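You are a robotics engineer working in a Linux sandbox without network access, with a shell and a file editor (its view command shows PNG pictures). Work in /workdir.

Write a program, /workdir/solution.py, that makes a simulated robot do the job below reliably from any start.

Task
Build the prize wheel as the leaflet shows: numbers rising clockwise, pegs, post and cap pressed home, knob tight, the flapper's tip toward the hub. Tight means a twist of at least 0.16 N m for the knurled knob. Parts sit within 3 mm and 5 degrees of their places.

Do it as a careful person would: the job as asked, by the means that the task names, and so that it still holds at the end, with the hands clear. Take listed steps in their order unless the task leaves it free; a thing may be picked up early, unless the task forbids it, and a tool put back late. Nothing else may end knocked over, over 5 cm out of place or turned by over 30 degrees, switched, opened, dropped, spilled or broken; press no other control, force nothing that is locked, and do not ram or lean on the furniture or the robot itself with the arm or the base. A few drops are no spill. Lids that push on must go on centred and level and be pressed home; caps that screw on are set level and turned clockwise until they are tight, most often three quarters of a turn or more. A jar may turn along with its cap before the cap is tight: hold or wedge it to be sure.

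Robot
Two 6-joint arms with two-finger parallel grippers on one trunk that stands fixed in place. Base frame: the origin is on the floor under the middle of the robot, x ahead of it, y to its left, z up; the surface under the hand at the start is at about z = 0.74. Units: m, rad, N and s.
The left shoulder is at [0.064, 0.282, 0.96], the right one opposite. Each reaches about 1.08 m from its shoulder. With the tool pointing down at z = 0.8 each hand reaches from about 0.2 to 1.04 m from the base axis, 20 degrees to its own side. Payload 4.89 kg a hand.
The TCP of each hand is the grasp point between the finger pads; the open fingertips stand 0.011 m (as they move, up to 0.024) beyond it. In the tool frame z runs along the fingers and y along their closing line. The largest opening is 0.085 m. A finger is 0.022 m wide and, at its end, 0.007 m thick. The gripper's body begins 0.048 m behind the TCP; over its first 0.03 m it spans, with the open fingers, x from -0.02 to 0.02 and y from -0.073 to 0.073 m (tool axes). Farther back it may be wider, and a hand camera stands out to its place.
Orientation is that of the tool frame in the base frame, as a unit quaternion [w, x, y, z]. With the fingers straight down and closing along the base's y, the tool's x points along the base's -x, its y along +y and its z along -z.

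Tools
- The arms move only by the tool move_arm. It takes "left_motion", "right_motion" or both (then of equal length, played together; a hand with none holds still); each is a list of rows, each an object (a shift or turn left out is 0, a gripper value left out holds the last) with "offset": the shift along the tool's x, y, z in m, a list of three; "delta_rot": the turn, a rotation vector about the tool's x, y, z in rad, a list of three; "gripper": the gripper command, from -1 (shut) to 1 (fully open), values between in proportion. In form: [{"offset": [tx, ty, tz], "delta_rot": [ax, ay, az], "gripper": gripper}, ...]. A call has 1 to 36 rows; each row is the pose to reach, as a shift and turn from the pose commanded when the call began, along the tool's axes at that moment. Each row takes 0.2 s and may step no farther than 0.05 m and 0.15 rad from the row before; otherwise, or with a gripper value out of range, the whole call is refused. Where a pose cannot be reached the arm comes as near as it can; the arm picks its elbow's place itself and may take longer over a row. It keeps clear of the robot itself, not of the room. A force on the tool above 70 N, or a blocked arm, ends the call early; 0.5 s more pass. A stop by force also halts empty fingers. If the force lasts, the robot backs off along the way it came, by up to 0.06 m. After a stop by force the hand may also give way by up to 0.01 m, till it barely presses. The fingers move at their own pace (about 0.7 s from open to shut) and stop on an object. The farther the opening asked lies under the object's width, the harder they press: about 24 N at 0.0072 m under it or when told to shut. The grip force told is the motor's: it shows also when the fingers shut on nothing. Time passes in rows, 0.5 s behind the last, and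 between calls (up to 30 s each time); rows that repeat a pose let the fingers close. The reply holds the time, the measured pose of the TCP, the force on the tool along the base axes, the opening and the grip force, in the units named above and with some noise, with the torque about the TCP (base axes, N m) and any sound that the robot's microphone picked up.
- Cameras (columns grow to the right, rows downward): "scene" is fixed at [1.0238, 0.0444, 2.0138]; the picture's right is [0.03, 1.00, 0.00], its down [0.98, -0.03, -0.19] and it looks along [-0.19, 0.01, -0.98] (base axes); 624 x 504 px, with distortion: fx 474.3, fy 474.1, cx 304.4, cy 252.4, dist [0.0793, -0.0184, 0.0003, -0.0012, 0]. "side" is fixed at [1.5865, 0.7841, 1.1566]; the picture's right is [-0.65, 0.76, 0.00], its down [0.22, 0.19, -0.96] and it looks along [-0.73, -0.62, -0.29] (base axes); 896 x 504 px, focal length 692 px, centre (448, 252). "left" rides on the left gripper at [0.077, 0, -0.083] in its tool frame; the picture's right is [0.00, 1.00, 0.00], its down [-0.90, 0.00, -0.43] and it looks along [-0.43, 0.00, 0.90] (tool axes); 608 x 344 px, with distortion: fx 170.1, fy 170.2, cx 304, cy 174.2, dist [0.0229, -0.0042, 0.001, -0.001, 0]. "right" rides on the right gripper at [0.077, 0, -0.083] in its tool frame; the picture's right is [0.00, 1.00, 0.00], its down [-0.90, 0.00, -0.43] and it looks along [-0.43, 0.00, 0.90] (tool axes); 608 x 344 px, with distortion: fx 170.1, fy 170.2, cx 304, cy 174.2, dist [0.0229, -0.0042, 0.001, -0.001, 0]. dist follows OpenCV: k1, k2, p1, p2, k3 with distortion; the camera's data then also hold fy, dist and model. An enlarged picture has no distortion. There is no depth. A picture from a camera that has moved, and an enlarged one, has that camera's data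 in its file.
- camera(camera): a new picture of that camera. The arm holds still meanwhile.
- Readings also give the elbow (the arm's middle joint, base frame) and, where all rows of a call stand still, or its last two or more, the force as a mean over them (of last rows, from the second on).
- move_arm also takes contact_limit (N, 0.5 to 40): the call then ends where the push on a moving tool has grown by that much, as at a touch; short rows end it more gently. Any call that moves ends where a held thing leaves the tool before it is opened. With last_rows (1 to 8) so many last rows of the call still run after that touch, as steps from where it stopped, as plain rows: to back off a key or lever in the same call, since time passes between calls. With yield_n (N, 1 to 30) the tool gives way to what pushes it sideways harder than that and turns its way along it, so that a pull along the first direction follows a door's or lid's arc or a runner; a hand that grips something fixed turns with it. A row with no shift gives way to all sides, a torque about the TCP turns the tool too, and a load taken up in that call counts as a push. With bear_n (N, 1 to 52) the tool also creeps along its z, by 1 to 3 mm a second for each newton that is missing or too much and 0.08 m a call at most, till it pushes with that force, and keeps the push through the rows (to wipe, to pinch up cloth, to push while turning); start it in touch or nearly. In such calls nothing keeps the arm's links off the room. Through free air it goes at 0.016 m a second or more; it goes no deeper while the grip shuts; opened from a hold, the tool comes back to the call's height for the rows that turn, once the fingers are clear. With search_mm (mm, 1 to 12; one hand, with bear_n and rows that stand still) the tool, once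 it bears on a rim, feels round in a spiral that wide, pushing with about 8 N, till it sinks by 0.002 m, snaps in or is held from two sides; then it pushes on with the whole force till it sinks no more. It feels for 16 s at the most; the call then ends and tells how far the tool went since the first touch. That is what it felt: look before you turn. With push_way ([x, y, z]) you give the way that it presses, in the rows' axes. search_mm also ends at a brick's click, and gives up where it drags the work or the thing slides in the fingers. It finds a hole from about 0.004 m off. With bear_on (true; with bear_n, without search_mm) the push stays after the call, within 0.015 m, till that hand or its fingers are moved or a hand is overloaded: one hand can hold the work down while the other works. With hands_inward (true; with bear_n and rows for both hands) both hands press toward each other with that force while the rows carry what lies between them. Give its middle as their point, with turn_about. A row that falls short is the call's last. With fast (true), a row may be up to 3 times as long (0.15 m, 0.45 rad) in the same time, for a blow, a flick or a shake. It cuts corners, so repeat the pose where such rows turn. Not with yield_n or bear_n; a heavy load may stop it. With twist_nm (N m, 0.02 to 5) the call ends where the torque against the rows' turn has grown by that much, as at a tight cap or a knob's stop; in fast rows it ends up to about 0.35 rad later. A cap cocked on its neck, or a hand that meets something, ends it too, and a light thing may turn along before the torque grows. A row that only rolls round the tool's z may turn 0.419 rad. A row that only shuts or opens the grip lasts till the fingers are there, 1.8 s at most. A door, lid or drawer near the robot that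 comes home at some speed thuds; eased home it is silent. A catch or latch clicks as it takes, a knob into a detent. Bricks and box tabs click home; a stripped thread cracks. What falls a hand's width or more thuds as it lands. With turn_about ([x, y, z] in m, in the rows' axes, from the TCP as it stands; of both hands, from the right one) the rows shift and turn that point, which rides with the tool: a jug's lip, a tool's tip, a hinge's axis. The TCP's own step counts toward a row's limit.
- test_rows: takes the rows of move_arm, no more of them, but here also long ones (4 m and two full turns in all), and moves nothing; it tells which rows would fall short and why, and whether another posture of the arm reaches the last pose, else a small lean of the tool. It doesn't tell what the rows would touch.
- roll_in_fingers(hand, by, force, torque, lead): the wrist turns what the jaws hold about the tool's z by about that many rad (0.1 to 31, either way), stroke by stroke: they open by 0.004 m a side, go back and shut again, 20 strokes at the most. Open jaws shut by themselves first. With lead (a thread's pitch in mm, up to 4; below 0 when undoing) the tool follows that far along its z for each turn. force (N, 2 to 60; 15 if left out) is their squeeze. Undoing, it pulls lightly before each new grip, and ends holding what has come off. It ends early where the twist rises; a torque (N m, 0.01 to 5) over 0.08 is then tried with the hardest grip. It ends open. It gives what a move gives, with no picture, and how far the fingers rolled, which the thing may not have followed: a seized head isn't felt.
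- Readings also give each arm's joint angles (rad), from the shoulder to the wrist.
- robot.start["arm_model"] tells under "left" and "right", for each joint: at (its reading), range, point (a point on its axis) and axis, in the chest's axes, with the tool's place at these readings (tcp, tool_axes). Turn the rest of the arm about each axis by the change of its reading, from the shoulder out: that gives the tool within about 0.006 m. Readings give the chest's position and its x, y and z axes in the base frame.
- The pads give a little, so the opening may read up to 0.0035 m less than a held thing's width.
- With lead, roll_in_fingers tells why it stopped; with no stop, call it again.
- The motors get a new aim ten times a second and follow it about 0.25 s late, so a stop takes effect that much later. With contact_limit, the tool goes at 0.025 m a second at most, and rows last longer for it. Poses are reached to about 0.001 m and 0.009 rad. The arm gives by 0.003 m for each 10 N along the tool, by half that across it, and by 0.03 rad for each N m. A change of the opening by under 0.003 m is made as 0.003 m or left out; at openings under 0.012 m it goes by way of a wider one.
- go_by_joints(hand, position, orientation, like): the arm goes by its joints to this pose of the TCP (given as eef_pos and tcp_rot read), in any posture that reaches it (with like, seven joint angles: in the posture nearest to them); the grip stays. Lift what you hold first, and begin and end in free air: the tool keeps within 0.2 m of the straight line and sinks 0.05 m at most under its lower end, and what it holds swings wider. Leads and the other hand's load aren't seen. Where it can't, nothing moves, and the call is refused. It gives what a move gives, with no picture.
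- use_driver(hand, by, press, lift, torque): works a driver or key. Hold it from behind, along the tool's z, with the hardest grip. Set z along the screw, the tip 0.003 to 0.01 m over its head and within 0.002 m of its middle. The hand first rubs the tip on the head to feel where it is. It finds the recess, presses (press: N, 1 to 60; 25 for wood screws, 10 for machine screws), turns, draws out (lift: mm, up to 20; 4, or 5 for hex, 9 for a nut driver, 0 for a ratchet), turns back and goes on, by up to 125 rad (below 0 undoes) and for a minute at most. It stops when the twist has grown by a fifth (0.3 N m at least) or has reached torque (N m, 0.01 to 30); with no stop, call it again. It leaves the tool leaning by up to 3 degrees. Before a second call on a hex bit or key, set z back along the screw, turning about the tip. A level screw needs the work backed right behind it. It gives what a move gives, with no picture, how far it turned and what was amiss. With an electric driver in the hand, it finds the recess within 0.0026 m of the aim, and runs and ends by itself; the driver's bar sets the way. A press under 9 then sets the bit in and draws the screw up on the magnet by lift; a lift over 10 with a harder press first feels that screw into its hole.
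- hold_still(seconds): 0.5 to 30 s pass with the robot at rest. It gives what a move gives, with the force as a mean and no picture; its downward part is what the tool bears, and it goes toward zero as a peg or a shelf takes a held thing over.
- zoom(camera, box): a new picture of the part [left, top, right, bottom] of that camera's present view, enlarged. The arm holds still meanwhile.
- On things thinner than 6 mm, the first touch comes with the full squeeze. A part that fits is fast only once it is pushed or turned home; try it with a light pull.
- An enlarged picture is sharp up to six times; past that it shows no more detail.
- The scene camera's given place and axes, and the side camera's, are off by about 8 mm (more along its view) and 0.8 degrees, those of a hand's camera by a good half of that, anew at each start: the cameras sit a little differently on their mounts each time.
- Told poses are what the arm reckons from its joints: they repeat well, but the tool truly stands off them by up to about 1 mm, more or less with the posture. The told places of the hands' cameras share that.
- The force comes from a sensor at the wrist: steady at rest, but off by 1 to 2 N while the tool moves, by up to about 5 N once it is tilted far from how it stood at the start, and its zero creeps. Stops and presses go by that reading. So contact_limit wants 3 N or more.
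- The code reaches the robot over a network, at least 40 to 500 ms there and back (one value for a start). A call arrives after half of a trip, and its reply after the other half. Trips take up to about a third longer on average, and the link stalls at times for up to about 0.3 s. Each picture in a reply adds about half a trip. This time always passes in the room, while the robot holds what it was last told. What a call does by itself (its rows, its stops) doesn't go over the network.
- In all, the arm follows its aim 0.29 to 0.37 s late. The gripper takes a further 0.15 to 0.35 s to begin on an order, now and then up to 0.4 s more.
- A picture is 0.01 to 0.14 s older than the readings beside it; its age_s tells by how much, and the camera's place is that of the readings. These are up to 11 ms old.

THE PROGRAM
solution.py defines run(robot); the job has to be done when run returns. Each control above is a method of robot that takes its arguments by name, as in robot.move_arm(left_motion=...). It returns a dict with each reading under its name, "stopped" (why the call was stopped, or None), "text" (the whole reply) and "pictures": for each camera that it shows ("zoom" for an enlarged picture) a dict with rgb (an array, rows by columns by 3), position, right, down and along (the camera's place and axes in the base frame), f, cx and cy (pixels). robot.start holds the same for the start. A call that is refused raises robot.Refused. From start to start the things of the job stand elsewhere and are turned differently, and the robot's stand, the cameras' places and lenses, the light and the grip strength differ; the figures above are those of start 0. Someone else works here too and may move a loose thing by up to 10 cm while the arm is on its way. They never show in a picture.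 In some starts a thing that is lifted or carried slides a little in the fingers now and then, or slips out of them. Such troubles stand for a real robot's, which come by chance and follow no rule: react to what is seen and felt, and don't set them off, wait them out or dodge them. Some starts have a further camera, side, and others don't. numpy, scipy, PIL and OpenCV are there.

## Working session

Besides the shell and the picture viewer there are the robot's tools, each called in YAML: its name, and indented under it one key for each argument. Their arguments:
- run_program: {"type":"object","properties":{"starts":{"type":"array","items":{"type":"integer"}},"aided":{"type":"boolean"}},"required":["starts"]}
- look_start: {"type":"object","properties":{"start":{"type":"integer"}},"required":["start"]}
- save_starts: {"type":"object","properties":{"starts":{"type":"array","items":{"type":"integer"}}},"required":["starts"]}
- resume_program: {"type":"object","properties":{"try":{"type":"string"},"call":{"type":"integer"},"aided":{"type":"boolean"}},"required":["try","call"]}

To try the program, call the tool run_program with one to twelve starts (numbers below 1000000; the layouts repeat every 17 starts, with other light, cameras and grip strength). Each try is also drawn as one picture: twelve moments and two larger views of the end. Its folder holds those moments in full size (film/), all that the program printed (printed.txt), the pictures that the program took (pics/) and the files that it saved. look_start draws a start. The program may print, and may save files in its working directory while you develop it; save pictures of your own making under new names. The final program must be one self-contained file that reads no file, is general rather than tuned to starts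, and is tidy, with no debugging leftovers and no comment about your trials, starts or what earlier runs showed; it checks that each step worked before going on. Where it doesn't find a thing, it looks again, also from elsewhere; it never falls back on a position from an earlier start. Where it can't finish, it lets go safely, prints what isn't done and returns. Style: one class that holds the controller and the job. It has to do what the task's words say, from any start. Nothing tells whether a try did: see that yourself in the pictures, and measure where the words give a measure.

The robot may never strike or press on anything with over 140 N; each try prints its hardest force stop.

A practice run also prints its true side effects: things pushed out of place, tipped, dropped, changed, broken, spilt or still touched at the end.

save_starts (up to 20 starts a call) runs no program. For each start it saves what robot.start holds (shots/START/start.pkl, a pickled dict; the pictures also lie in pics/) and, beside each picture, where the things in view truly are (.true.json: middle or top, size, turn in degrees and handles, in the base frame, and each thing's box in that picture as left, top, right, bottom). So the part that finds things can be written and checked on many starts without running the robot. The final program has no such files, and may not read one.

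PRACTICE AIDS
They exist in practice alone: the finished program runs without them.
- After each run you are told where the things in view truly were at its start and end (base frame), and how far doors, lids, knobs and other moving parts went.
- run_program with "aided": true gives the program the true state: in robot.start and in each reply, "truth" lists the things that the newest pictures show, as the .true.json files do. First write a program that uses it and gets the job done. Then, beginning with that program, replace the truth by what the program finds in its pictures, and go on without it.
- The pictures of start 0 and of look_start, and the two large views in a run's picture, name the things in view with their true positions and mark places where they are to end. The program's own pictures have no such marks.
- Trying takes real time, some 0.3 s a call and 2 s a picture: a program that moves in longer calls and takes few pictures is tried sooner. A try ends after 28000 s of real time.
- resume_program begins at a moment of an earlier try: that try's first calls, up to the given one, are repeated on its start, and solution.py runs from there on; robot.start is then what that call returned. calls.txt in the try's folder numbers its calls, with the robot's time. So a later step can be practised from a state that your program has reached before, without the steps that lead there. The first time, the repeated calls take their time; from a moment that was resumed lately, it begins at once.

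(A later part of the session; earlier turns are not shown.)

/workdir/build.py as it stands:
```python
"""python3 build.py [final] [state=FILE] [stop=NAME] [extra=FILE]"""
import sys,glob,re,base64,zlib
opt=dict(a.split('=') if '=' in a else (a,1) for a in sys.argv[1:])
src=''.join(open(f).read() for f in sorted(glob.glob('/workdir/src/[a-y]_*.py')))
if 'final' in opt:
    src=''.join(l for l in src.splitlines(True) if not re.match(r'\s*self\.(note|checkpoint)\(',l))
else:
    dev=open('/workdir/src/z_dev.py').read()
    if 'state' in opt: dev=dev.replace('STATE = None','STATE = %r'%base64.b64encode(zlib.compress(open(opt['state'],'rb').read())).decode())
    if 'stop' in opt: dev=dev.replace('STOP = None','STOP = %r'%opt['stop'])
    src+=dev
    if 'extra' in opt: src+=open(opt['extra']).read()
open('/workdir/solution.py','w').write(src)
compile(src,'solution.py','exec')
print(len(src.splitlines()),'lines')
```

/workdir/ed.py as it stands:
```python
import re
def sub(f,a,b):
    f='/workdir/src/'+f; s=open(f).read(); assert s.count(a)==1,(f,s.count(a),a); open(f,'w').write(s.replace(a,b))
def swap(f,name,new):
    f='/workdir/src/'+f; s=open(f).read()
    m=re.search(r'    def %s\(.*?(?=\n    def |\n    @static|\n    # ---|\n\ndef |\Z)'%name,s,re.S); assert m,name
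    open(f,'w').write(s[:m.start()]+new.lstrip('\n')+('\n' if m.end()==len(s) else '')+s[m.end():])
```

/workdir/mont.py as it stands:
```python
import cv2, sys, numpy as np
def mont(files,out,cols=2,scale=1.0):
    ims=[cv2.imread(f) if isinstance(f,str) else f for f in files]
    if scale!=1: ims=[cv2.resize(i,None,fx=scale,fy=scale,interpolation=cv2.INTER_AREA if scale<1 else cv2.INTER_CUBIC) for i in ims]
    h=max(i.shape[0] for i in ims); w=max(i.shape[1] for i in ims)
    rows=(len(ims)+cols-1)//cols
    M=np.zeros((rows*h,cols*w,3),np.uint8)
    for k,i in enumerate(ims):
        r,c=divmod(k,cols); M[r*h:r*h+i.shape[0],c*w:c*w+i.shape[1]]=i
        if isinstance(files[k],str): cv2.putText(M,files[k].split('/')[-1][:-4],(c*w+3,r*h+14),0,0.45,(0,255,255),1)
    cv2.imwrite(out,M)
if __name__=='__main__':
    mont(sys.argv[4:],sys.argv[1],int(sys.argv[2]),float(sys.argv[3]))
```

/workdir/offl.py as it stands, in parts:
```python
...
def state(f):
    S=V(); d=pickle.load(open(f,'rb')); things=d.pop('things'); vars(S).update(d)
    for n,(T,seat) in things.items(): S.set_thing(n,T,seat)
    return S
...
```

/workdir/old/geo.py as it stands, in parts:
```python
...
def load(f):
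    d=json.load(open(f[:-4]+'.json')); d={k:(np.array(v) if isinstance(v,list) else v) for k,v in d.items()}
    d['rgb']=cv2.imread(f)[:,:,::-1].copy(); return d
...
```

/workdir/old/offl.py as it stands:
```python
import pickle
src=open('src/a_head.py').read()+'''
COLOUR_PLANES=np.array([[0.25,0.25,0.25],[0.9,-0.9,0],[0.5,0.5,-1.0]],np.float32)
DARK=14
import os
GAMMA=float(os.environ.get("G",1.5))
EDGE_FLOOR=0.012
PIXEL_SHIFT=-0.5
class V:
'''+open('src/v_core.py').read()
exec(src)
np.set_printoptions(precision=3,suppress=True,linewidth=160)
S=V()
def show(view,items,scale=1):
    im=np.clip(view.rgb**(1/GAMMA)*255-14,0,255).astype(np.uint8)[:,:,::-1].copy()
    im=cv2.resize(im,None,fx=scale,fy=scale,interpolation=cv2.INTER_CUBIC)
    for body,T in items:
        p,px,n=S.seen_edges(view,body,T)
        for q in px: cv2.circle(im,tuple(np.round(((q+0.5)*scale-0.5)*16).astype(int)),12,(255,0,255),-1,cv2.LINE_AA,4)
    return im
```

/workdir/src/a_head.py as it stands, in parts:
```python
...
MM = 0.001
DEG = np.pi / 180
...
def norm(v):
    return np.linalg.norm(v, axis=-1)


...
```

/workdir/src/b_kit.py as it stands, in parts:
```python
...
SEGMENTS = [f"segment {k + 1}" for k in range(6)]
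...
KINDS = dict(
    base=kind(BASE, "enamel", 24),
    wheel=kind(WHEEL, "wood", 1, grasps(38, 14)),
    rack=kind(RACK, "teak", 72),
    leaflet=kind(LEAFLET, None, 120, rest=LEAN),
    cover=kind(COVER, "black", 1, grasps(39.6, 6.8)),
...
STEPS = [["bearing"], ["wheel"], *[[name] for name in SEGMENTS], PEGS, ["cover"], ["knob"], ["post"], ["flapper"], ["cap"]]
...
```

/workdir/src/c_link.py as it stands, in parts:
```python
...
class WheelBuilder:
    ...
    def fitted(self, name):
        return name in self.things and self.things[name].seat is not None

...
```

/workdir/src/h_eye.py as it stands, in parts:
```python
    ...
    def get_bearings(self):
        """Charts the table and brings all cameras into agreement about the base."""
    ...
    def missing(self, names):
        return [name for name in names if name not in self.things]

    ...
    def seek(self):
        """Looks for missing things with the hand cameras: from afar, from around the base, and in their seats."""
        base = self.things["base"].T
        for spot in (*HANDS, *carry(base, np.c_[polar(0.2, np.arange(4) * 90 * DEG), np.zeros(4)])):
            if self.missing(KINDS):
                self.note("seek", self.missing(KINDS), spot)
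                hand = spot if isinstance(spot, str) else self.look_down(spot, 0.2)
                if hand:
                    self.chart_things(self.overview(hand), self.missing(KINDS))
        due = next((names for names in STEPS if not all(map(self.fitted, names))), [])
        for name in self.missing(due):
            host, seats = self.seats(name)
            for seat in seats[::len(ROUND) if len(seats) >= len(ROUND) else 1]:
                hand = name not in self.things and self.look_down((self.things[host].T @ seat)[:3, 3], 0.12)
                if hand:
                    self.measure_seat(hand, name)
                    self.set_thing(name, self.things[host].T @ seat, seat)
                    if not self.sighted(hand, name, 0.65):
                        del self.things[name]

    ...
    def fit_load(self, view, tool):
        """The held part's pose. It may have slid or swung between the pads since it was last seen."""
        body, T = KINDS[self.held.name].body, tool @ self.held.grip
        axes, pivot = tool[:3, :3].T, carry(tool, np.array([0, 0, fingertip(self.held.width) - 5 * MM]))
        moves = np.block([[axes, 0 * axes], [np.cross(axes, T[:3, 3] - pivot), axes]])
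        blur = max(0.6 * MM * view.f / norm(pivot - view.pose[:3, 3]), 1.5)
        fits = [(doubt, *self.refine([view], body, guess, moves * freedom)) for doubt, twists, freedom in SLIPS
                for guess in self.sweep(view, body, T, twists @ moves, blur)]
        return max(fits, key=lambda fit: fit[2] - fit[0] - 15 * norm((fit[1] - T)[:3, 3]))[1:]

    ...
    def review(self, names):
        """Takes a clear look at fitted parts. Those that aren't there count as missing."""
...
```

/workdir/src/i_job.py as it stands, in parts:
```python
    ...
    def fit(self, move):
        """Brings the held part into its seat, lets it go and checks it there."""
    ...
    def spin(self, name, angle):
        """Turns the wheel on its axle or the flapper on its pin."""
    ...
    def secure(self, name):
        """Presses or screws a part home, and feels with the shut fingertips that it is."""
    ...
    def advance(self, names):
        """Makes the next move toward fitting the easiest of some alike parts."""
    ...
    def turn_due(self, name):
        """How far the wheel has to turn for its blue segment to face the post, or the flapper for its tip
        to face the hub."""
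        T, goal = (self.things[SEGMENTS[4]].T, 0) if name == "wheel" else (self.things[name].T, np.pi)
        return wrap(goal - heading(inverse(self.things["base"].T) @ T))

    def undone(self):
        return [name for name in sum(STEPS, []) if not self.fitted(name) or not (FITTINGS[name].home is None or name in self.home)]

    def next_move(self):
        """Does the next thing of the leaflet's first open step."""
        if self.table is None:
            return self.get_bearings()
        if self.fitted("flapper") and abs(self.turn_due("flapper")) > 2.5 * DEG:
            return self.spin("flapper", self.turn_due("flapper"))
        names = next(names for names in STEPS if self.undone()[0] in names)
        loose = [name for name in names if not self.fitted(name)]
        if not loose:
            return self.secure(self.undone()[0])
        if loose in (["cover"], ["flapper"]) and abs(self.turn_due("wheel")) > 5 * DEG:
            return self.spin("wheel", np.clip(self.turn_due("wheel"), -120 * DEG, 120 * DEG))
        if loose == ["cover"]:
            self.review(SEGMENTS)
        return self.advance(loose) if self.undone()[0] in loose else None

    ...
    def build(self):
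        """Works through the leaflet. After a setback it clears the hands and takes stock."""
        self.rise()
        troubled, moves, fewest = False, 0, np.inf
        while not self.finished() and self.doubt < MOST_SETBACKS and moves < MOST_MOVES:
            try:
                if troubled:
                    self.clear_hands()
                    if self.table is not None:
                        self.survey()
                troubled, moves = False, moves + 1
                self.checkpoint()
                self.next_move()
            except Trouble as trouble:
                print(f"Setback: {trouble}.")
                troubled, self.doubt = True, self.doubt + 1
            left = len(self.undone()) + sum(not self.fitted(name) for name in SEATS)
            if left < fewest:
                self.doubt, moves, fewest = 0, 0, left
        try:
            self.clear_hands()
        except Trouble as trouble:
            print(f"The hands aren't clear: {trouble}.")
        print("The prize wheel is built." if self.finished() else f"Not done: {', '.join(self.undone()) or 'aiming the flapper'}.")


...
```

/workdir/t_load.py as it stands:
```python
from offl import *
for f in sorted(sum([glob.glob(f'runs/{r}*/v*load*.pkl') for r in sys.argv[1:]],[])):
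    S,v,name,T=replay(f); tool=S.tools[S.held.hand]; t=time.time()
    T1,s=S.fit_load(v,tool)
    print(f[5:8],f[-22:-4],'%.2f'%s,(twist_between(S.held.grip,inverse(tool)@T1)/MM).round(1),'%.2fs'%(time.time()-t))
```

run_program:
  starts: [17,18,19,20]

```text
start 17: the program ran to its end; ended at 483 s after 307 calls; force stops 0; side effects: none; picture: runs/018_start17/film.png
truly, at the start (base frame, m): thrust bearing middle [0.986, 0.152, 0.745], turned -78.0 degrees; wooden wheel middle [0.892, -0.356, 0.752], turned -171.0 degrees; red segment middle [0.587, 0.289, 0.746], turned -137.0 degrees; yellow segment middle [0.529, 0.459, 0.746], turned -18.0 degrees; green segment middle [0.694, 0.461, 0.746], turned -76.0 degrees; white segment middle [0.73, 0.288, 0.746], turned 101.0 degrees; blue segment middle [0.933, 0.394, 0.746], turned 153.0 degrees; orange segment middle [0.903, 0.281, 0.746], turned -147.0 degrees; hub cover middle [0.48, -0.439, 0.748], turned 178.0 degrees; red flapper middle [0.706, 0.197, 0.745], turned 40.0 degrees; brass peg middle [0.805, -0.167, 0.745], turned 94.0 degrees; brass peg middle [0.597, -0.317, 0.745], turned -128.0 degrees; brass peg middle [0.566, 0.095, 0.745], turned 177.0 degrees; brass peg middle [0.668, -0.164, 0.745], turned -170.0 degrees; brass peg middle [0.622, -0.095, 0.745], turned -81.0 degrees; brass peg middle [0.606, -0.248, 0.745], turned 66.0 degrees
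truly, at the end (base frame, m): thrust bearing middle [0.74, -0.04, 0.767], turned -92.0 degrees; wooden wheel middle [0.74, -0.04, 0.784], turned -154.0 degrees; red segment middle [0.745, 0.032, 0.79], turned 176.0 degrees; yellow segment middle [0.806, -0.008, 0.79], turned 116.0 degrees; green segment middle [0.8, -0.08, 0.79], turned 56.0 degrees; white segment middle [0.735, -0.111, 0.79], turned -4.0 degrees; blue segment middle [0.676, -0.072, 0.79], turned -64.0 degrees; orange segment middle [0.68, 0.0, 0.79], turned -124.0 degrees; hub cover middle [0.48, -0.439, 0.748], turned 178.0 degrees; red flapper middle [0.706, 0.197, 0.745], turned 40.0 degrees; brass peg middle [0.805, -0.167, 0.745], turned 94.0 degrees; brass peg middle [0.679, -0.132, 0.796], turned -123.0 degrees; brass peg middle [0.566, 0.095, 0.745], turned 177.0 degrees; brass peg middle [0.688, -0.158, 0.745], turned 7.0 degrees; brass peg middle [0.692, 0.058, 0.797], turned 87.0 degrees; brass peg middle [0.788, -0.138, 0.797], turned -75.0 degrees
l 746
== checkpoint 305 real 746
== checkpoint 305 real 746
== checkpoint 305 real 746
== checkpoint 305 real 746
== checkpoint 305 real 746
== checkpoint 305 real 746
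== checkpoint 305 real 746
== checkpoint 305 real 746
== checkpoint 305 real 746
== checkpoint 305 real 746
== checkpoint 305 real 746
== checkpoint 305 real 746
== checkpoint 305 real 746
== checkpoint 305 real 746
== checkpoint 305 real 746
== checkpoint 305 real 746
== checkpoint 305 real 746
== checkpoint 305 real 746
Not done: peg 1, peg 2, peg 3, peg 4, peg 5, peg 6, cover, knob, post, flapper, cap.
real 756 s, 307 calls

start 18: the program ran to its end; ended at 384 s after 250 calls; force stops 0; side effects: none; picture: runs/018_start18/film.png
truly, at the start (base frame, m): thrust bearing middle [0.416, -0.331, 0.745], turned -111.0 degrees; wooden wheel middle [0.553, 0.374, 0.752], turned 71.0 degrees; red segment middle [0.54, -0.505, 0.746], turned -9.0 degrees; yellow segment middle [0.701, -0.556, 0.746], turned 90.0 degrees; green segment middle [0.725, -0.283, 0.746], turned 172.0 degrees; white segment middle [0.532, -0.267, 0.746], turned -104.0 degrees; blue segment middle [0.767, -0.437, 0.746], turned -172.0 degrees; orange segment middle [0.385, -0.014, 0.746], turned 103.0 degrees; hub cover middle [0.866, 0.307, 0.748], turned 25.0 degrees; red flapper middle [0.746, -0.157, 0.745], turned -77.0 degrees; brass peg middle [0.805, -0.071, 0.745], turned -124.0 degrees; brass peg middle [0.691, 0.109, 0.745], turned 161.0 degrees; brass peg middle [0.537, 0.127, 0.745], turned -147.0 degrees; brass peg middle [0.635, -0.22, 0.745], turned -87.0 degrees; brass peg middle [0.469, -0.14, 0.745], turned 80.0 degrees; brass peg middle [0.817, -0.291, 0.745], turned 50.0 degrees
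truly, at the end (base frame, m): thrust bearing middle [0.61, -0.01, 0.767], turned -66.0 degrees; wooden wheel middle [0.61, -0.01, 0.784], turned 26.0 degrees; red segment middle [0.605, -0.082, 0.79], turned -5.0 degrees; yellow segment middle [0.545, -0.041, 0.79], turned -65.0 degrees; green segment middle [0.551, 0.03, 0.79], turned -124.0 degrees; white segment middle [0.615, 0.062, 0.79], turned 176.0 degrees; blue segment middle [0.674, 0.021, 0.79], turned 116.0 degrees; orange segment middle [0.67, -0.051, 0.79], turned 56.0 degrees; hub cover middle [0.866, 0.307, 0.748], turned 25.0 degrees; red flapper middle [0.746, -0.157, 0.745], turned -77.0 degrees; brass peg middle [0.805, -0.071, 0.745], turned -124.0 degrees; brass peg middle [0.691, 0.109, 0.745], turned 161.0 degrees; brass peg middle [0.537, 0.127, 0.745], turned -147.0 degrees; brass peg middle [0.501, -0.002, 0.797], turned -174.0 degrees; brass peg middle [0.658, -0.108, 0.796], turned -38.0 degrees; brass peg middle [0.548, -0.101, 0.797], turned 176.0 degrees
l 526
== checkpoint 248 real 526
== checkpoint 248 real 526
== checkpoint 248 real 526
== checkpoint 248 real 526
== checkpoint 248 real 526
== checkpoint 248 real 526
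== checkpoint 248 real 526
== checkpoint 248 real 526
== checkpoint 248 real 526
== checkpoint 248 real 526
== checkpoint 248 real 526
== checkpoint 248 real 526
== checkpoint 248 real 526
== checkpoint 248 real 526
== checkpoint 248 real 526
== checkpoint 248 real 526
== checkpoint 248 real 526
== checkpoint 248 real 526
Not done: peg 1, peg 2, peg 3, peg 4, peg 5, peg 6, cover, knob, post, flapper, cap.
real 537 s, 250 calls

start 19: the program ran to its end; ended at 457 s after 272 calls; force stops 0; side effects: none; picture: runs/018_start19/film.png
truly, at the start (base frame, m): thrust bearing middle [0.976, 0.154, 0.745], turned -106.0 degrees; wooden wheel middle [0.827, -0.462, 0.752], turned 86.0 degrees; red segment middle [0.794, 0.141, 0.746], turned 80.0 degrees; yellow segment middle [0.762, 0.296, 0.746], turned -156.0 degrees; green segment middle [0.936, 0.294, 0.746], turned -174.0 degrees; white segment middle [0.714, 0.172, 0.746], turned 87.0 degrees; blue segment middle [0.862, 0.425, 0.746], turned 171.0 degrees; orange segment middle [0.591, 0.32, 0.746], turned 54.0 degrees; hub cover middle [0.525, -0.465, 0.748], turned 61.0 degrees; red flapper middle [0.467, 0.148, 0.745], turned 132.0 degrees; brass peg middle [0.691, -0.29, 0.745], turned -151.0 degrees; brass peg middle [0.587, -0.136, 0.745], turned 39.0 degrees; brass peg middle [0.664, -0.222, 0.745], turned -108.0 degrees; brass peg middle [0.676, 0.068, 0.745], turned -167.0 degrees; brass peg middle [0.861, 0.054, 0.745], turned 23.0 degrees; brass peg middle [0.663, -0.056, 0.745], turned 53.0 degrees
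truly, at the end (base frame, m): thrust bearing middle [0.79, -0.14, 0.767], turned -121.0 degrees; wooden wheel middle [0.79, -0.14, 0.784], turned 115.0 degrees; red segment middle [0.759, -0.074, 0.79], turned -154.0 degrees; yellow segment middle [0.831, -0.081, 0.79], turned 145.0 degrees; green segment middle [0.862, -0.147, 0.79], turned 85.0 degrees; white segment middle [0.82, -0.205, 0.79], turned 25.0 degrees; blue segment middle [0.748, -0.199, 0.79], turned -35.0 degrees; orange segment middle [0.718, -0.133, 0.79], turned -95.0 degrees; hub cover middle [0.525, -0.465, 0.748], turned 61.0 degrees; red flapper middle [0.467, 0.148, 0.745], turned 132.0 degrees; brass peg middle [0.691, -0.29, 0.745], turned -151.0 degrees; brass peg middle [0.879, -0.203, 0.797], turned -115.0 degrees; brass peg middle [0.799, -0.031, 0.797], turned 118.0 degrees; brass peg middle [0.676, 0.068, 0.745], turned -167.0 degrees; brass peg middle [0.7, -0.077, 0.797], turned 91.0 degrees; brass peg middle [0.78, -0.248, 0.797], turned -116.0 degrees
l 653
== checkpoint 270 real 653
== checkpoint 270 real 653
== checkpoint 270 real 653
== checkpoint 270 real 653
== checkpoint 270 real 653
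== checkpoint 270 real 653
== checkpoint 270 real 653
== checkpoint 270 real 653
== checkpoint 270 real 653
== checkpoint 270 real 653
== checkpoint 270 real 653
== checkpoint 270 real 653
== checkpoint 270 real 653
== checkpoint 270 real 653
== checkpoint 270 real 653
== checkpoint 270 real 653
== checkpoint 270 real 653
== checkpoint 270 real 653
Not done: peg 1, peg 2, peg 3, peg 4, peg 5, peg 6, cover, knob, post, flapper, cap.
real 665 s, 272 calls

start 20: the program ran to its end; ended at 450 s after 241 calls; force stops 0; side effects: none; picture: runs/018_start20/film.png
truly, at the start (base frame, m): thrust bearing middle [0.604, 0.272, 0.745], turned 124.0 degrees; wooden wheel middle [0.815, -0.356, 0.752], turned 45.0 degrees; red segment middle [0.695, 0.282, 0.746], turned 70.0 degrees; yellow segment middle [0.545, 0.463, 0.746], turned -15.0 degrees; green segment middle [0.889, 0.33, 0.746], turned -174.0 degrees; white segment middle [0.438, 0.269, 0.746], turned 66.0 degrees; blue segment middle [0.767, 0.446, 0.746], turned -41.0 degrees; orange segment middle [0.904, 0.123, 0.746], turned 104.0 degrees; hub cover middle [0.504, -0.427, 0.748], turned 161.0 degrees; red flapper middle [0.67, 0.424, 0.745], turned -178.0 degrees; brass peg middle [0.593, -0.328, 0.745], turned -154.0 degrees; brass peg middle [0.494, -0.079, 0.745], turned 46.0 degrees; brass peg middle [0.492, -0.101, 0.745], turned -161.0 degrees; brass peg middle [0.531, -0.312, 0.745], turned -33.0 degrees; brass peg middle [0.622, 0.164, 0.745], turned -46.0 degrees; brass peg middle [0.528, 0.077, 0.745], turned 81.0 degrees
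truly, at the end (base frame, m): thrust bearing middle [0.69, -0.04, 0.767], turned -105.0 degrees; wooden wheel middle [0.69, -0.04, 0.784], turned 59.0 degrees; red segment middle [0.653, -0.102, 0.79], turned -31.0 degrees; yellow segment middle [0.617, -0.039, 0.79], turned -90.0 degrees; green segment middle [0.654, 0.023, 0.79], turned -150.0 degrees; white segment middle [0.726, 0.022, 0.79], turned 150.0 degrees; blue segment middle [0.762, -0.041, 0.79], turned 89.0 degrees; orange segment middle [0.725, -0.103, 0.79], turned 29.0 degrees; hub cover middle [0.504, -0.427, 0.748], turned 161.0 degrees; red flapper middle [0.67, 0.424, 0.745], turned -178.0 degrees; brass peg middle [0.593, -0.328, 0.745], turned -154.0 degrees; brass peg middle [0.494, -0.079, 0.745], turned 46.0 degrees; brass peg middle [0.492, -0.101, 0.745], turned -161.0 degrees; brass peg middle [0.689, -0.149, 0.797], turned -131.0 degrees; brass peg middle [0.691, 0.069, 0.797], turned 118.0 degrees; brass peg middle [0.784, -0.096, 0.796], turned -65.0 degrees
l 610
== checkpoint 237 real 610
== checkpoint 237 real 610
== checkpoint 237 real 610
== checkpoint 237 real 610
== checkpoint 237 real 610
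== checkpoint 237 real 610
== checkpoint 237 real 610
== checkpoint 237 real 610
== checkpoint 237 real 610
== checkpoint 237 real 610
== checkpoint 237 real 610
== checkpoint 237 real 610
== checkpoint 237 real 610
== checkpoint 237 real 610
== checkpoint 237 real 610
== checkpoint 237 real 610
== checkpoint 237 real 610
== checkpoint 237 real 610
Not done: peg 1, peg 2, peg 3, peg 4, peg 5, peg 6, cover, knob, post, flapper, cap.
real 625 s, 241 calls
```

```bash
cd /workdir; cat > pr.sh <<'EOF'
#!/bin/bash
# ./pr.sh RUNDIRPREFIX [width] [regex]
cat runs/$1*/printed.txt | grep -v '^ *$' | grep -v 'stop: stopped in row .* hand): the force on the tool changed' | grep -v '^    \|^  File\|^== checkpoint' | grep -E "${3:-.}" | cut -c1-${2:-200}
EOF
for s in 17 18 19 20; do echo "--- $s"; ./pr.sh 018_start$s 150 'plan|Setback|DROP|down|searched|seek|stop|laid|turned|adjust|work'; done
```

```text
--- 17
[21 30s] adjust left 0.9163 [-1.27  1.57 -4.84  3.06 -8.53  2.4 ] [740.43 -40.08 740.  ]
[32 54s] adjust right 0.9272 [-1.4  -2.26  7.22 -0.94  3.37 -5.59] [740.58 -40.22 740.  ]
[34 59s] adjust scene 0.906 [ -2.11  -5.83 -31.06  -0.82 -24.11   9.77] [740.58 -40.22 740.  ]
[44 59s] plan bearing left  tilt -24 w48 cost 0.5 turn 0 
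[55 85s] down bearing True -0.1468 [-0.5 -0.2  1.7] [ 0.46 -0.56 -0.15 -1.13  0.26  3.68]
[59 88s] plan peg 3 right  tilt 0 w36 cost 2.5 turn 0 [0.59 0.08]
[68 110s] laid peg 3 -0.1553
[70 113s] plan wheel right  tilt 0 w38 cost 0.0 turn 0 
[80 133s] down wheel True -0.5662 [-0.3  0.2  3. ] [ 0.85 -0.41 -0.56  3.26  0.1   0.12]
[87 140s] plan segment 1 right  tilt 0 w53 cost 0.1 turn 0 
[98 157s] down segment 1 True -0.3815 [ 0.3 -0.7  1.9] [ 0.58 -0.51 -0.38  1.16 -1.23 -2.01]
[102 160s] plan segment 2 left  tilt 0 w53 cost 0.3 turn 0 
[115 184s] down segment 2 True -0.2391 [ 0.2 -0.4  1.4] [ 0.92  0.58 -0.24  2.39  1.17 -3.23]
[119 187s] plan segment 3 left  tilt 0 w53 cost 0.4 turn 0 
[132 211s] down segment 3 True -0.5932 [-0.2 -0.5  1.7] [ 0.68  0.63 -0.6  -1.22 -4.33  5.85]
[136 214s] plan segment 4 left  tilt 0 w53 cost 0.1 turn 0 
[147 233s] down segment 4 True -0.5646 [ 0.5 -0.6  1.1] [ 0.35  0.36 -0.57 -4.37 -2.71 -0.2 ]
[151 236s] plan segment 5 left  tilt 0 w53 cost 0.2 turn 0 
[158 249s] DROP segment 5 (918.6 318.9 104.9 h82.9 t0.1)
Setback: the segment 5 slipped out of the fingers.
[162 255s] work wheel 0.8997 (740.7 -40.5 31.9 h114.6 t0.0)
[172 255s] plan segment 5 left  tilt 0 w53 cost 0.5 turn 0 
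[185 287s] down segment 5 True -0.2971 [ 0.2 -0.2  1.3] [-0.01 -0.49 -0.3  -0.73  2.29 -8.71]
[189 290s] plan segment 6 left  tilt 0 w53 cost 0.1 turn 0 
[200 309s] down segment 6 True 2.912 [-1.   0.   1.4] [-0.8  -3.13  2.94  3.83 -3.92  2.55]
[205 314s] down segment 6 True -0.2592 [-0.5  0.2  2.4] [ 0.16  0.38 -0.3  -8.63  7.71  1.38]
[209 317s] plan peg 4 right  tilt 35 w10 cost 0.7 turn 0 
[223 346s] down peg 4 True 3.068 [-0.1  0.2  1.2] [ 0.65 -0.52  2.97  4.98 -0.63  0.1 ]
[227 350s] plan peg 3 left  tilt 25 w10 cost 1.2 turn 0 
[236 370s] DROP peg 3 (694.7 -139.4 151.2 h-159.5 t81.7)
Setback: the peg 3 slipped out of the fingers.
[239 377s] work wheel 0.8916 (740.8 -40.2 31.9 h115.3 t0.0)
[249 377s] plan peg 6 right  tilt 45 w10 cost 0.9 turn 0 
[251 386s] plan peg 5 right  tilt 0 w10 cost 2.8 turn 0 [ 0.61 -0.32]
[260 404s] laid peg 5 -0.2272
[262 407s] plan peg 5 right  tilt 45 w10 cost 0.6 turn 0 
[274 427s] down peg 5 True 3.002 [-0.6  0.4  0.7] [ 0.39  0.47  2.87  4.91  3.75 -0.86]
[278 430s] plan peg 1 left  tilt 0 w10 cost 2.6 turn 0 [0.61 0.31]
[288 452s] laid peg 1 0.04713
[290 456s] plan peg 1 left  tilt 45 w10 cost 0.2 turn 0 
[301 474s] down peg 1 True 3.092 [ 0.4 -0.7  1.5] [-0.1  -0.31  3.07  1.8  -5.61  4.19]
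--- 18
[20 30s] adjust left 0.9062 [ 2.27  2.75 -3.89  6.59  2.34  3.52] [609.64 -10.6  740.  ]
[31 54s] adjust right 0.9233 [-0.93 -1.83 -3.25 -2.57  2.12 -0.98] [609.52 -11.75 740.  ]
[34 60s] adjust scene 0.9268 [ -4.61 -12.32  -9.69  11.59 -13.37   4.77] [609.52 -11.75 740.  ]
[44 60s] seek ['bearing'] left
[54 60s] seek ['bearing'] right
[64 60s] plan bearing left  tilt -12 w48 cost 0.3 turn 0 
[75 96s] down bearing True -0.3346 [0.3 0.3 1.7] [ 0.21 -0.11 -0.33  0.77 -1.36 -4.05]
[79 100s] plan wheel left  tilt 0 w38 cost 0.0 turn 0 
[89 120s] down wheel True -0.3991 [ 0.  -1.5  2.6] [ 0.56  0.27 -0.4  -0.77  0.59 -4.75]
[96 128s] plan segment 1 right  tilt 0 w53 cost 0.1 turn 0 
[108 150s] down segment 1 True 0.1962 [-0.1  0.6  2.6] [ 0.7   0.14  0.2  -0.71 -0.64 -6.43]
[112 153s] plan segment 2 right  tilt 0 w53 cost 0.2 turn 0 
[124 176s] down segment 2 True -1.176 [-0.4  0.9  2.3] [ 0.21  0.12 -1.17  1.11 -3.98 -2.27]
[128 180s] plan segment 3 right  tilt 0 w53 cost 0.1 turn 0 
[140 200s] down segment 3 True -0.05617 [ 0.  -0.4  1.7] [ 0.52 -0.17 -0.05 -3.77  1.21 -0.75]
[144 204s] plan segment 4 right  tilt 0 w53 cost 0.1 turn 0 
[155 221s] down segment 4 True 0.149 [0.9 0.4 1.2] [ 0.76  0.68  0.15 -0.99  2.68 -3.84]
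[159 225s] plan segment 5 right  tilt 0 w53 cost 0.1 turn 0 
[170 244s] down segment 5 True -0.02681 [-0.7  0.2  2. ] [-0.38 -0.43 -0.03  1.48  1.48 -1.35]
[174 247s] plan segment 6 right  tilt 0 w53 cost 0.1 turn 0 
[186 269s] down segment 6 True -0.5216 [0.5 0.9 2.5] [ 0.39 -0.5  -0.52  1.71 -2.31 -4.18]
[190 272s] plan peg 2 right  tilt 35 w10 cost 0.3 turn 0 
[203 298s] down peg 2 True 3.629 [ 1.5 -0.1  1.2] [-0.28 -0.08  3.59  5.52 -0.74 -3.88]
[207 301s] plan peg 3 right  tilt 35 w10 cost 0.6 turn 0 
[218 324s] down peg 3 True 1.998 [-0.1  0.5  1.9] [ 0.54  0.07  1.92  4.16  1.49 -0.58]
[222 327s] plan peg 1 right  tilt 0 w10 cost 2.7 turn 0 [0.58 0.22]
[230 346s] laid peg 1 -0.05861
[232 349s] plan peg 1 left  tilt 45 w10 cost 0.3 turn 0 
[244 374s] down peg 1 True 2.576 [0.7 0.5 0.9] [ 0.65  0.31  2.39  1.02 -8.78  1.06]
--- 19
[21 30s] adjust left 0.9353 [ 1.91 -2.18  3.66  4.67 -3.66 -1.94] [ 790.02 -139.94  740.  ]
[31 53s] adjust right 0.9339 [-3.94 -3.76  3.9   5.57  1.7  -3.01] [ 790.41 -140.39  740.  ]
[33 58s] adjust scene 0.8664 [ -1.1   -6.54 -10.22   5.67 -10.78   8.15] [ 790.41 -140.39  740.  ]
[43 58s] plan bearing left  tilt -24 w48 cost 0.5 turn 0 
[54 86s] down bearing True -0.1632 [-0.9 -0.8  1.4] [ 0.67 -0.65 -0.16  0.4  -2.5   2.56]
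[58 89s] plan peg 2 right  tilt 0 w10 cost 2.5 turn 0 [ 0.61 -0.54]
[67 112s] laid peg 2 -0.2393
[69 115s] plan wheel right  tilt 0 w38 cost 0.0 turn 0 
[79 133s] down wheel True -0.2319 [ 0.5 -0.3  1.5] [ 0.58 -0.39 -0.24 -2.96 -7.13  2.78]
[85 140s] plan segment 1 left  tilt 0 w53 cost 0.1 turn 0 
[98 165s] down segment 1 True -0.1789 [-1.  -0.5  3.2] [ 0.8   0.17 -0.18  0.18 -1.3   6.19]
[103 169s] plan segment 2 left  tilt -12 w53 cost 0.3 turn 0 
[114 186s] down segment 2 True 0.2276 [-1.4 -0.2  1.4] [ 0.77  0.36  0.22  4.33  1.79 -2.  ]
[118 189s] plan segment 3 left  tilt -45 w53 cost 1.3 turn 0 
[129 208s] down segment 3 True 0.6073 [-0.4 -0.5  3.1] [ 0.57 -0.27  0.62  1.62  1.58  0.68]
[134 212s] plan segment 4 right  tilt 0 w53 cost 0.1 turn 0 
[146 238s] down segment 4 True 0.4563 [ 0.2 -0.3  1.2] [ 0.33  0.16  0.46  2.33  0.48 -0.52]
[150 241s] plan segment 5 left  tilt -12 w53 cost 0.4 turn 0 
[164 272s] down segment 5 True 0.6193 [ 0.7 -0.6  1.2] [ 0.1   0.04  0.64 -4.41 -5.51 -0.61]
[168 276s] plan segment 6 left  tilt 0 w53 cost 0.1 turn 0 
[180 297s] down segment 6 True 0.3343 [0.3 0.  2.4] [ 0.35  0.28  0.33  6.06  1.83 -5.16]
[184 300s] plan peg 2 right  tilt 45 w10 cost 0.3 turn 0 
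[197 327s] down peg 2 True 2.976 [-0.3  0.6  1.3] [ 0.13  0.06  2.92  1.21 -2.94 -0.76]
[201 330s] plan peg 5 right  tilt 25 w10 cost 1.1 turn 0 
[213 354s] down peg 5 True 3.348 [-0.4 -0.3  1.9] [ 0.97 -0.37  3.28 -0.43 -5.67 -1.82]
[217 357s] plan peg 3 left  tilt 0 w10 cost 2.7 turn 0 [0.61 0.31]
[226 380s] laid peg 3 -0.4573
[228 383s] plan peg 3 left  tilt 45 w10 cost 0.3 turn 0 
[239 401s] down peg 3 True 2.633 [1.3 1.  0.2] [-0.22  0.43  2.54 -3.38 -5.7  -1.46]
[243 404s] plan peg 1 right  tilt 20 w10 cost 2.8 turn 0 [ 0.61 -0.54]
[252 425s] laid peg 1 -0.1241
[254 428s] plan peg 1 right  tilt 45 w10 cost 0.4 turn 0 
[266 448s] down peg 1 True 2.636 [-1.1  0.4  1.9] [-0.1  -0.15  2.41 10.42  1.88  5.2 ]
--- 20
[21 37s] adjust left 0.9296 [  5.     2.75 -14.78  -4.47   1.37   5.22] [689.41 -39.63 740.  ]
[32 64s] adjust right 0.9308 [ 7.59  0.43  1.31 -4.84 -2.37  1.91] [690.46 -39.79 740.  ]
[34 70s] adjust scene 0.9232 [  0.2  -11.34 -22.71  -8.58  -6.26  -1.41] [690.46 -39.79 740.  ]
[44 70s] plan bearing left  tilt 0 w48 cost 0.2 turn 0 
Setback: the bearing isn't where it was.
[49 90s] work base 0.9294 (690.5 -39.8 -0.0 h90.1 t0.0)
[59 90s] plan bearing left  tilt 0 w48 cost 0.3 turn 0 
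[73 133s] down bearing True -0.1376 [-0.1 -0.5  1.8] [-0.25  0.08 -0.14 -6.88 -2.66  5.07]
[77 136s] plan wheel right  tilt 0 w38 cost 0.0 turn 0 
[88 165s] down wheel True -0.6369 [0.  0.4 2.5] [ 0.68 -0.78 -0.64  1.35  0.15 -1.74]
[94 173s] plan segment 1 left  tilt 0 w53 cost 0.1 turn 0 
[106 199s] down segment 1 True -0.4189 [ 0.2 -0.3  0.9] [ 0.22  0.21 -0.42  2.17  1.64  4.53]
[110 203s] plan segment 2 left  tilt 0 w53 cost 0.1 turn 0 
[121 226s] down segment 2 True 0.0871 [ 0.6 -0.6  1.6] [ 0.56  0.8   0.09 -5.24 -1.17  7.2 ]
[125 230s] plan segment 3 left  tilt 0 w53 cost 0.1 turn 0 
[136 251s] down segment 3 True -0.01951 [-0.8 -0.2  2.1] [-0.16 -0.24 -0.01 -4.66 -7.26  2.56]
[140 255s] plan segment 4 left  tilt 0 w53 cost 0.6 turn 0 
[152 280s] down segment 4 True 0.6538 [ 0.2 -0.2  1.3] [0.03 0.19 0.65 1.85 4.42 2.18]
[156 284s] plan segment 5 left  tilt 0 w53 cost 0.2 turn 0 
[168 308s] down segment 5 True 0.2807 [ 0.2 -0.3  2.3] [ 0.4  -0.76  0.28 -4.41 -0.6  -0.62]
[172 312s] plan segment 6 left  tilt 12 w53 cost 0.4 turn 0 
[183 333s] down segment 6 True 0.2184 [-0.3 -0.3  1.8] [ 0.75  0.19  0.2   1.07 -5.19 -3.84]
[187 336s] plan peg 4 right  tilt 45 w10 cost 0.2 turn 0 
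[199 364s] down peg 4 True 3.526 [0.  1.2 1.8] [ 0.17  0.69  3.48 -3.41 -6.69  5.18]
[203 368s] plan peg 5 left  tilt 35 w10 cost 0.4 turn 0 
[215 396s] down peg 5 True 3.468 [-0.3 -0.7  1. ] [ 0.05 -0.68  3.17 -9.51 -9.3  -3.79]
[219 400s] plan peg 1 left  tilt 25 w10 cost 0.9 turn 0 
[221 406s] plan peg 1 right  tilt 45 w10 cost 0.4 turn 0 
[233 435s] down peg 1 True 1.729 [0.  0.7 2.7] [0.24 0.18 1.61 3.35 4.73 1.31]
```

```bash
cd /workdir; python3 - <<'EOF'
from ed import *
swap('i_job.py','next_move','''
    def next_move(self):
        """Does the next thing of the leaflet's first open step."""
        if self.due() == ["cover"]:
            self.review(SEGMENTS)
        loose = [name for name in self.due() if not self.fitted(name)]
        if self.fitted("flapper") and abs(self.turn_due("flapper")) > 2.5 * DEG:
            self.spin("flapper", self.turn_due("flapper"))
        elif loose in (["cover"], ["flapper"]) and abs(self.turn_due("wheel")) > 5 * DEG:
            self.spin("wheel", np.clip(self.turn_due("wheel"), -120 * DEG, 120 * DEG))
        elif loose:
            self.advance(loose)
        else:
            self.secure(self.due()[0])
''')
sub('i_job.py','''    def next_move(self):''','''    def due(self):
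        """The parts that the leaflet's first open step still asks for."""
        return next(filter(None, ([name for name in names if name in self.undone()] for names in STEPS)), [])

    def next_move(self):''')
sub('i_job.py','''                self.next_move()
''','''                self.get_bearings() if self.table is None else self.next_move()
''')
sub('h_eye.py','''        due = next((names for names in STEPS if not all(map(self.fitted, names))), [])
        for name in self.missing(due):''','''        for name in self.missing(self.due()):''')
EOF
./pr.sh 018_start17 150 | sed -n '/plan segment 6/,/plan peg 4/p'; ./pr.sh 018_start20 150 | sed -n '/plan bearing/,/plan wheel/p';  ./pr.sh 018_start18 150 | sed -n '/plan bearing/,/plan wheel/p'; for s in 17 18 19 20; do ./pr.sh 018_start$s 150 'locate|inspect|load' | awk '{for(i=4;i<=6;i++) if($i ~ /^0\.[0-9]+$/){ if($i<0.72) print; break}}'; done
```

```text
[189 290s] plan segment 6 left  tilt 0 w53 cost 0.1 turn 0 
[191 295s] locate segment 6 0.9145 (903.1 281.8 -0.2 h123.2 t0.0) v038
[193 298s] at grasp [-0.27 -0.12  0.37  0.78  4.4  -4.96] [ 0.2  0.  -0.3]
[194 300s] grip 0.0528 0.0527 [ 0.3 -0.1 -0.3]
[197 305s] locate wheel 0.8692 (740.9 -39.9 31.6 h114.4 t0.0) v039
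[199 307s] load segment 6 0.8857 (679.7 -1.9 55.9 h144.7 t0.3) v040 [ 5.11 -0.73  0.04  0.88 -0.93 -4.78]
[200 309s] down segment 6 True 2.912 [-1.   0.   1.4] [-0.8  -3.13  2.94  3.83 -3.92  2.55]
[202 310s] locate wheel 0.881 (741.4 -40.1 31.6 h115.5 t0.0) v041
[204 312s] load segment 6 0.9833 (682.0 1.7 55.2 h145.6 t2.7) v042 [-0.26  0.12  0.29  0.7  50.04 -0.24]
[205 314s] down segment 6 True -0.2592 [-0.5  0.2  2.4] [ 0.16  0.38 -0.3  -8.63  7.71  1.38]
[208 317s] locate wheel 0.9768 (741.4 -40.1 31.4 h115.3 t0.0) v043
[209 317s] inspect segment 6 0.9106 (681.2 1.3 43.6 h145.4 t0.0) v044 [0.09 0.24 0.2  0.   0.   2.06]
[209 317s] plan peg 4 right  tilt 35 w10 cost 0.7 turn 0 
[44 70s] plan bearing left  tilt 0 w48 cost 0.2 turn 0 
[46 84s] locate bearing 0.09145 (619.4 286.3 -0.0 h0.0 t0.0) v001
Setback: the bearing isn't where it was.
[49 90s] work base 0.9294 (690.5 -39.8 -0.0 h90.1 t0.0)
[59 90s] plan bearing left  tilt 0 w48 cost 0.3 turn 0 
[62 107s] locate bearing 0.7739 (613.0 332.1 -0.4 h0.0 t0.0) v002
[64 111s] at grasp [ 0.07 -0.11 -0.08 -1.53 -3.69 -0.49] [ 0.4 -0.4 -0.2]
[65 113s] grip 0.0462 0.048 [ 0.  -0.4 -0.3]
[70 125s] locate base 0.9267 (689.8 -39.7 -0.0 h90.2 t0.0) v003
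[72 128s] load bearing 0.7988 (690.4 -40.1 92.0 h-90.0 t0.3) v004 [-0.17  0.25 -0.3  -0.03 -0.16 -0.03]
[73 133s] down bearing True -0.1376 [-0.1 -0.5  1.8] [-0.25  0.08 -0.14 -6.88 -2.66  5.07]
[76 136s] locate base 0.9463 (690.1 -39.6 0.0 h90.2 t0.0) v005
[77 136s] inspect bearing 0.7957 (689.6 -39.7 21.7 h90.2 t0.0) v006 [-0.09  0.49 -0.28  0.    0.    0.  ]
[77 136s] plan wheel right  tilt 0 w38 cost 0.0 turn 0 
[64 60s] plan bearing left  tilt -12 w48 cost 0.3 turn 0 
[66 80s] locate bearing 0.7592 (416.0 -331.4 -0.3 h0.0 t0.0) v001
[68 83s] at grasp [ 0.25  0.28 -0.11  3.51  1.62 -6.63] [0.  0.3 0. ]
[69 85s] grip 0.0475 0.048 [-0.1  0.2 -0.3]
[72 90s] locate base 0.9097 (609.6 -10.6 -0.1 h-90.1 t0.0) v002
[74 92s] load bearing 0.9181 (608.5 -11.8 92.3 h-29.1 t0.3) v003 [ 0.16 -0.74 -0.14 -0.15 -1.33 -5.04]
[75 96s] down bearing True -0.3346 [0.3 0.3 1.7] [ 0.21 -0.11 -0.33  0.77 -1.36 -4.05]
[78 100s] locate base 0.9469 (609.7 -10.5 -0.1 h-90.0 t0.0) v004
[79 100s] inspect bearing 0.762 (609.7 -10.2 21.7 h-90.0 t0.0) v005 [-0.39 -0.02 -0.2   0.    0.    0.  ]
[79 100s] plan wheel left  tilt 0 w38 cost 0.0 turn 0 
[59 88s] inspect bearing 0.7131 (740.4 -40.1 21.9 h90.3 t0.0) v005 [ 0.24 -0.48 -0.23  0.    0.    0.  ]
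[282 441s] locate rack 0.6202 (576.9 -98.6 0.1 h90.3 t0.0) v060
[204 338s] locate rack 0.7023 (624.4 -192.2 0.1 h90.1 t0.0) v048
[246 414s] locate peg 1 0.6893 (572.7 -147.4 4.8 h-141.3 t90.0) v059
[246 414s] locate cap 0.2825 (598.6 -106.4 -0.0 h0.0 t0.0) v061
[46 84s] locate bearing 0.09145 (619.4 286.3 -0.0 h0.0 t0.0) v001
[221 406s] locate rack 0.5625 (536.4 -96.1 -0.0 h94.5 t0.0) v053
```

```bash
cd /workdir; python3 - <<'EOF'
from ed import *
sub('h_eye.py','''        return max(fits, key=lambda fit: fit[2] - fit[0] - 15 * norm((fit[1] - T)[:3, 3]))[1:]''','''        vague = min(20 * MM / KINDS[self.held.name].radius, 1)  # a small part shows less of how it leans
        return max(fits, key=lambda fit: fit[2] - vague * fit[0] - 15 * norm((fit[1] - T)[:3, 3]))[1:]''')
EOF
python3 t_load.py 018_start17 018_start19 | awk '{print}' | cut -c1-90; python3 mont.py view/a.png 2 1 runs/018_start19/v061*.jpg runs/018_start19/v059*.jpg runs/018_start17/v040*.jpg runs/018_start20/v053*.jpg; python3 build.py
```

```text
018 /v003_load_bearing 0.99 [-0.1 -0.7 -0.  -0.2  0.2 -2.6] 0.14s
018 17/v009_load_wheel 1.00 [-0.1 -0.5  0.   0.   1.2  0.1] 0.13s
018 v013_load_segment1 1.00 [-0.6 -0.4 -0.2  0.7 -1.2  1.5] 0.12s
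018 v018_load_segment2 1.00 [-0.3 -0.3  0.  -0.2  0.3  0.5] 0.10s
018 v023_load_segment3 0.99 [ 0.  -0.6 -0.1 -1.2 -0.1 -0.9] 0.11s
018 v028_load_segment4 0.90 [-0.5 -0.3  0.4 -1.1 -2.5 -8. ] 0.11s
018 v035_load_segment5 0.95 [-0.2 -0.4 -0.1 -1.3  0.5  5.6] 0.11s
018 v040_load_segment6 0.89 [ 5.1 -0.7  0.   0.9 -0.9 -4.7] 0.12s
018 v042_load_segment6 0.98 [-0.3  0.1  0.3  0.7 50.  -0.2] 0.12s
018 t17/v047_load_peg4 0.85 [-0.2 -0.6 -0.3 -0.2  0.2 25. ] 0.12s
018 t17/v056_load_peg5 0.92 [ 0.1 -0.2 -0.  -0.2 -0.2 17. ] 0.12s
018 t17/v064_load_peg1 0.89 [ 1.1  0.2  0.6 -0.3 -0.3 15.7] 0.10s
018 /v003_load_bearing 0.98 [-0.   0.2 -0.1  0.2  0.1 -0.4] 0.11s
018 19/v009_load_wheel 0.99 [-0.2 -0.4 -0.2 -0.1  0.4  0.1] 0.12s
018 v014_load_segment1 0.98 [-0.5  0.   0.1 -0.1  0.7 -7.8] 0.12s
018 v019_load_segment2 0.93 [-0.6  0.2  0.2  0.9  4.  10. ] 0.10s
018 v024_load_segment3 0.93 [-0.1  0.2 -1.2 -0.   1.4  4.1] 0.13s
018 v029_load_segment4 0.90 [-0.3 -0.3 -0.3 -0.5  1.  -4.5] 0.13s
018 v034_load_segment5 0.94 [ 0.3  0.4 -0.2 -0.1  1.1 -1.1] 0.09s
018 v039_load_segment6 0.94 [0.2 0.6 0.1 0.5 4.7 4.7] 0.09s
018 t19/v044_load_peg2 0.91 [ 0.5  0.2  0.2 -0.3  0.3 11.5] 0.12s
018 t19/v050_load_peg5 0.93 [ 0.   0.1  0.6  0.  -0.5 -6.3] 0.10s
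018 t19/v056_load_peg3 0.88 [ 1.8  0.2  1.  -0.2  0.5  8.2] 0.11s
018 t19/v064_load_peg1 0.84 [ 0.4  0.1  0.2 -0.4 -0.2 22.5] 0.12s
1752 lines
```

View /workdir/view/a.png

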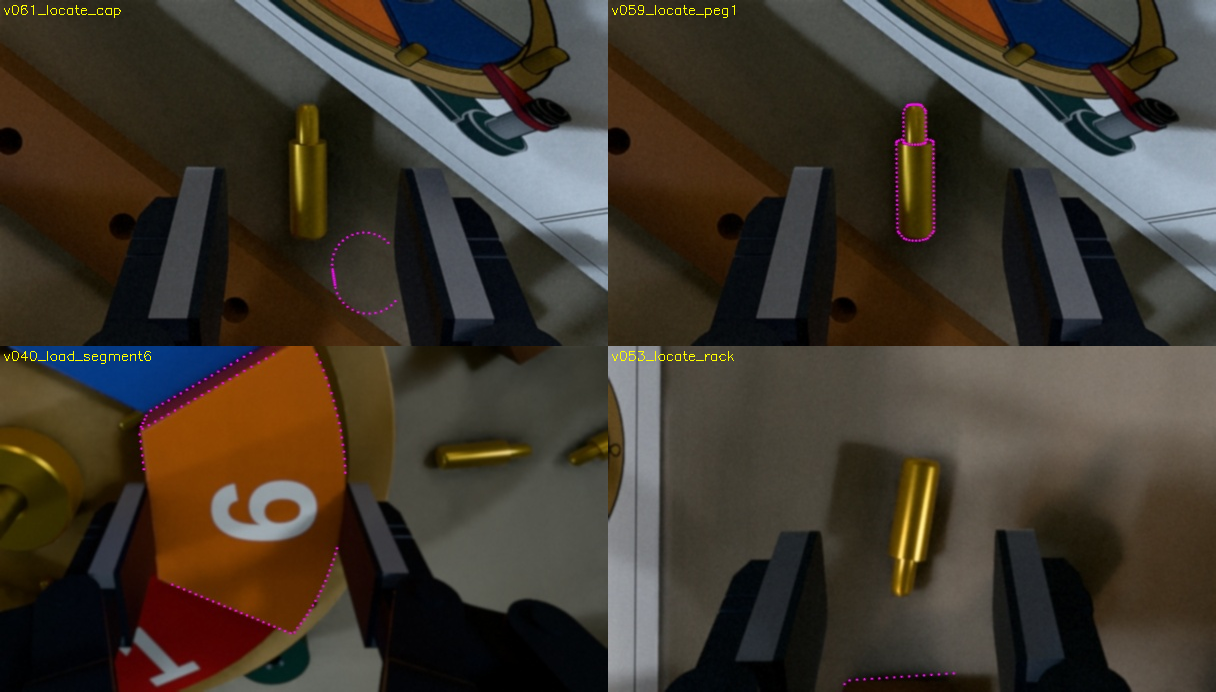

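```bash
cd /workdir; ls runs/018_start19/pics | head -40; cat runs/018_start19/pics/$(ls runs/018_start19/pics | grep json | sed -n 20p); sed -n 1,46p runs/018_start19/calls.txt | awk '{printf "%s:%s ",$1,$4}'; python3 - <<'EOF'
from offl import *
S=state('runs/018_start19/state0043.pkl')
for n,t in S.things.items(): print(n,t.T[:3,3]*1000)
G=pickle.load(open('survey/layout2.pkl','rb')); print(G['cap'][:3,3])
EOF
```

```text
000_left.json
000_left.png
000_right.json
000_right.png
000_scene.json
000_scene.png
000_side.json
000_side.png
002_scene.json
002_scene.png
003_zoom.json
003_zoom.png
004_zoom.json
004_zoom.png
005_zoom.json
005_zoom.png
006_zoom.json
006_zoom.png
007_zoom.json
007_zoom.png
008_zoom.json
008_zoom.png
009_zoom.json
009_zoom.png
010_zoom.json
010_zoom.png
011_zoom.json
011_zoom.png
015_zoom.json
015_zoom.png
019_zoom.json
019_zoom.png
022_zoom.json
022_zoom.png
024_zoom.json
024_zoom.png
030_zoom.json
030_zoom.png
032_zoom.json
032_zoom.png
{"position": [0.747, -0.1565, 1.0037], "right": [-0.3445, 0.9388, 0.0009], "down": [0.8495, 0.3113, 0.426], "along": [0.3997, 0.1475, -0.9047], "f": 294.9, "cx": 251.9, "cy": 255.9, "age_s": 0.107}1:move_arm 2:camera 3:zoom 4:zoom 5:zoom 6:zoom 7:zoom 8:zoom 9:zoom 10:zoom 11:zoom 12:move_arm 13:move_arm 14:zoom 15:move_arm 16:move_arm 17:zoom 18:move_arm 19:zoom 20:move_arm 21:zoom 22:move_arm 23:move_arm 24:move_arm 25:zoom 26:move_arm 27:zoom 28:move_arm 29:zoom 30:move_arm 31:zoom 32:move_arm 33:zoom 34:camera 35:zoom 36:zoom 37:zoom 38:zoom 39:zoom 40:zoom 41:zoom 42:zoom 43:zoom 44:move_arm 45:zoom 46:move_arm base [ 790.414 -140.388  740.   ]
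wheel [ 827.653 -463.186  740.018]
rack [ 624.972 -197.265  740.008]
leaflet [ 559.74  -119.529  740.057]
cover [ 525.22  -465.954  740.002]
segment 1 [795.245 141.278 739.988]
segment 2 [762.546 297.309 739.991]
segment 3 [937.189 295.249 739.995]
segment 4 [715.102 172.03  739.99 ]
segment 5 [863.025 426.442 740.001]
segment 6 [592.15  320.129 739.998]
post [624.702 -85.108 755.006]
bearing [976.337 154.298 739.987]
knob [906.491 103.593 739.991]
flapper [457.764 159.727 739.996]
cap [ 601.881 -112.591  739.992]
peg 1 [ 573.623 -147.068  744.996]
peg 2 [653.087 -71.224 744.991]
peg 3 [845.043  46.396 744.996]
peg 4 [694.335  71.84  744.996]
peg 5 [ 670.235 -205.217  744.997]
peg 6 [ 706.723 -282.078  744.999]
[0.627 0.046 0.74 ]
```

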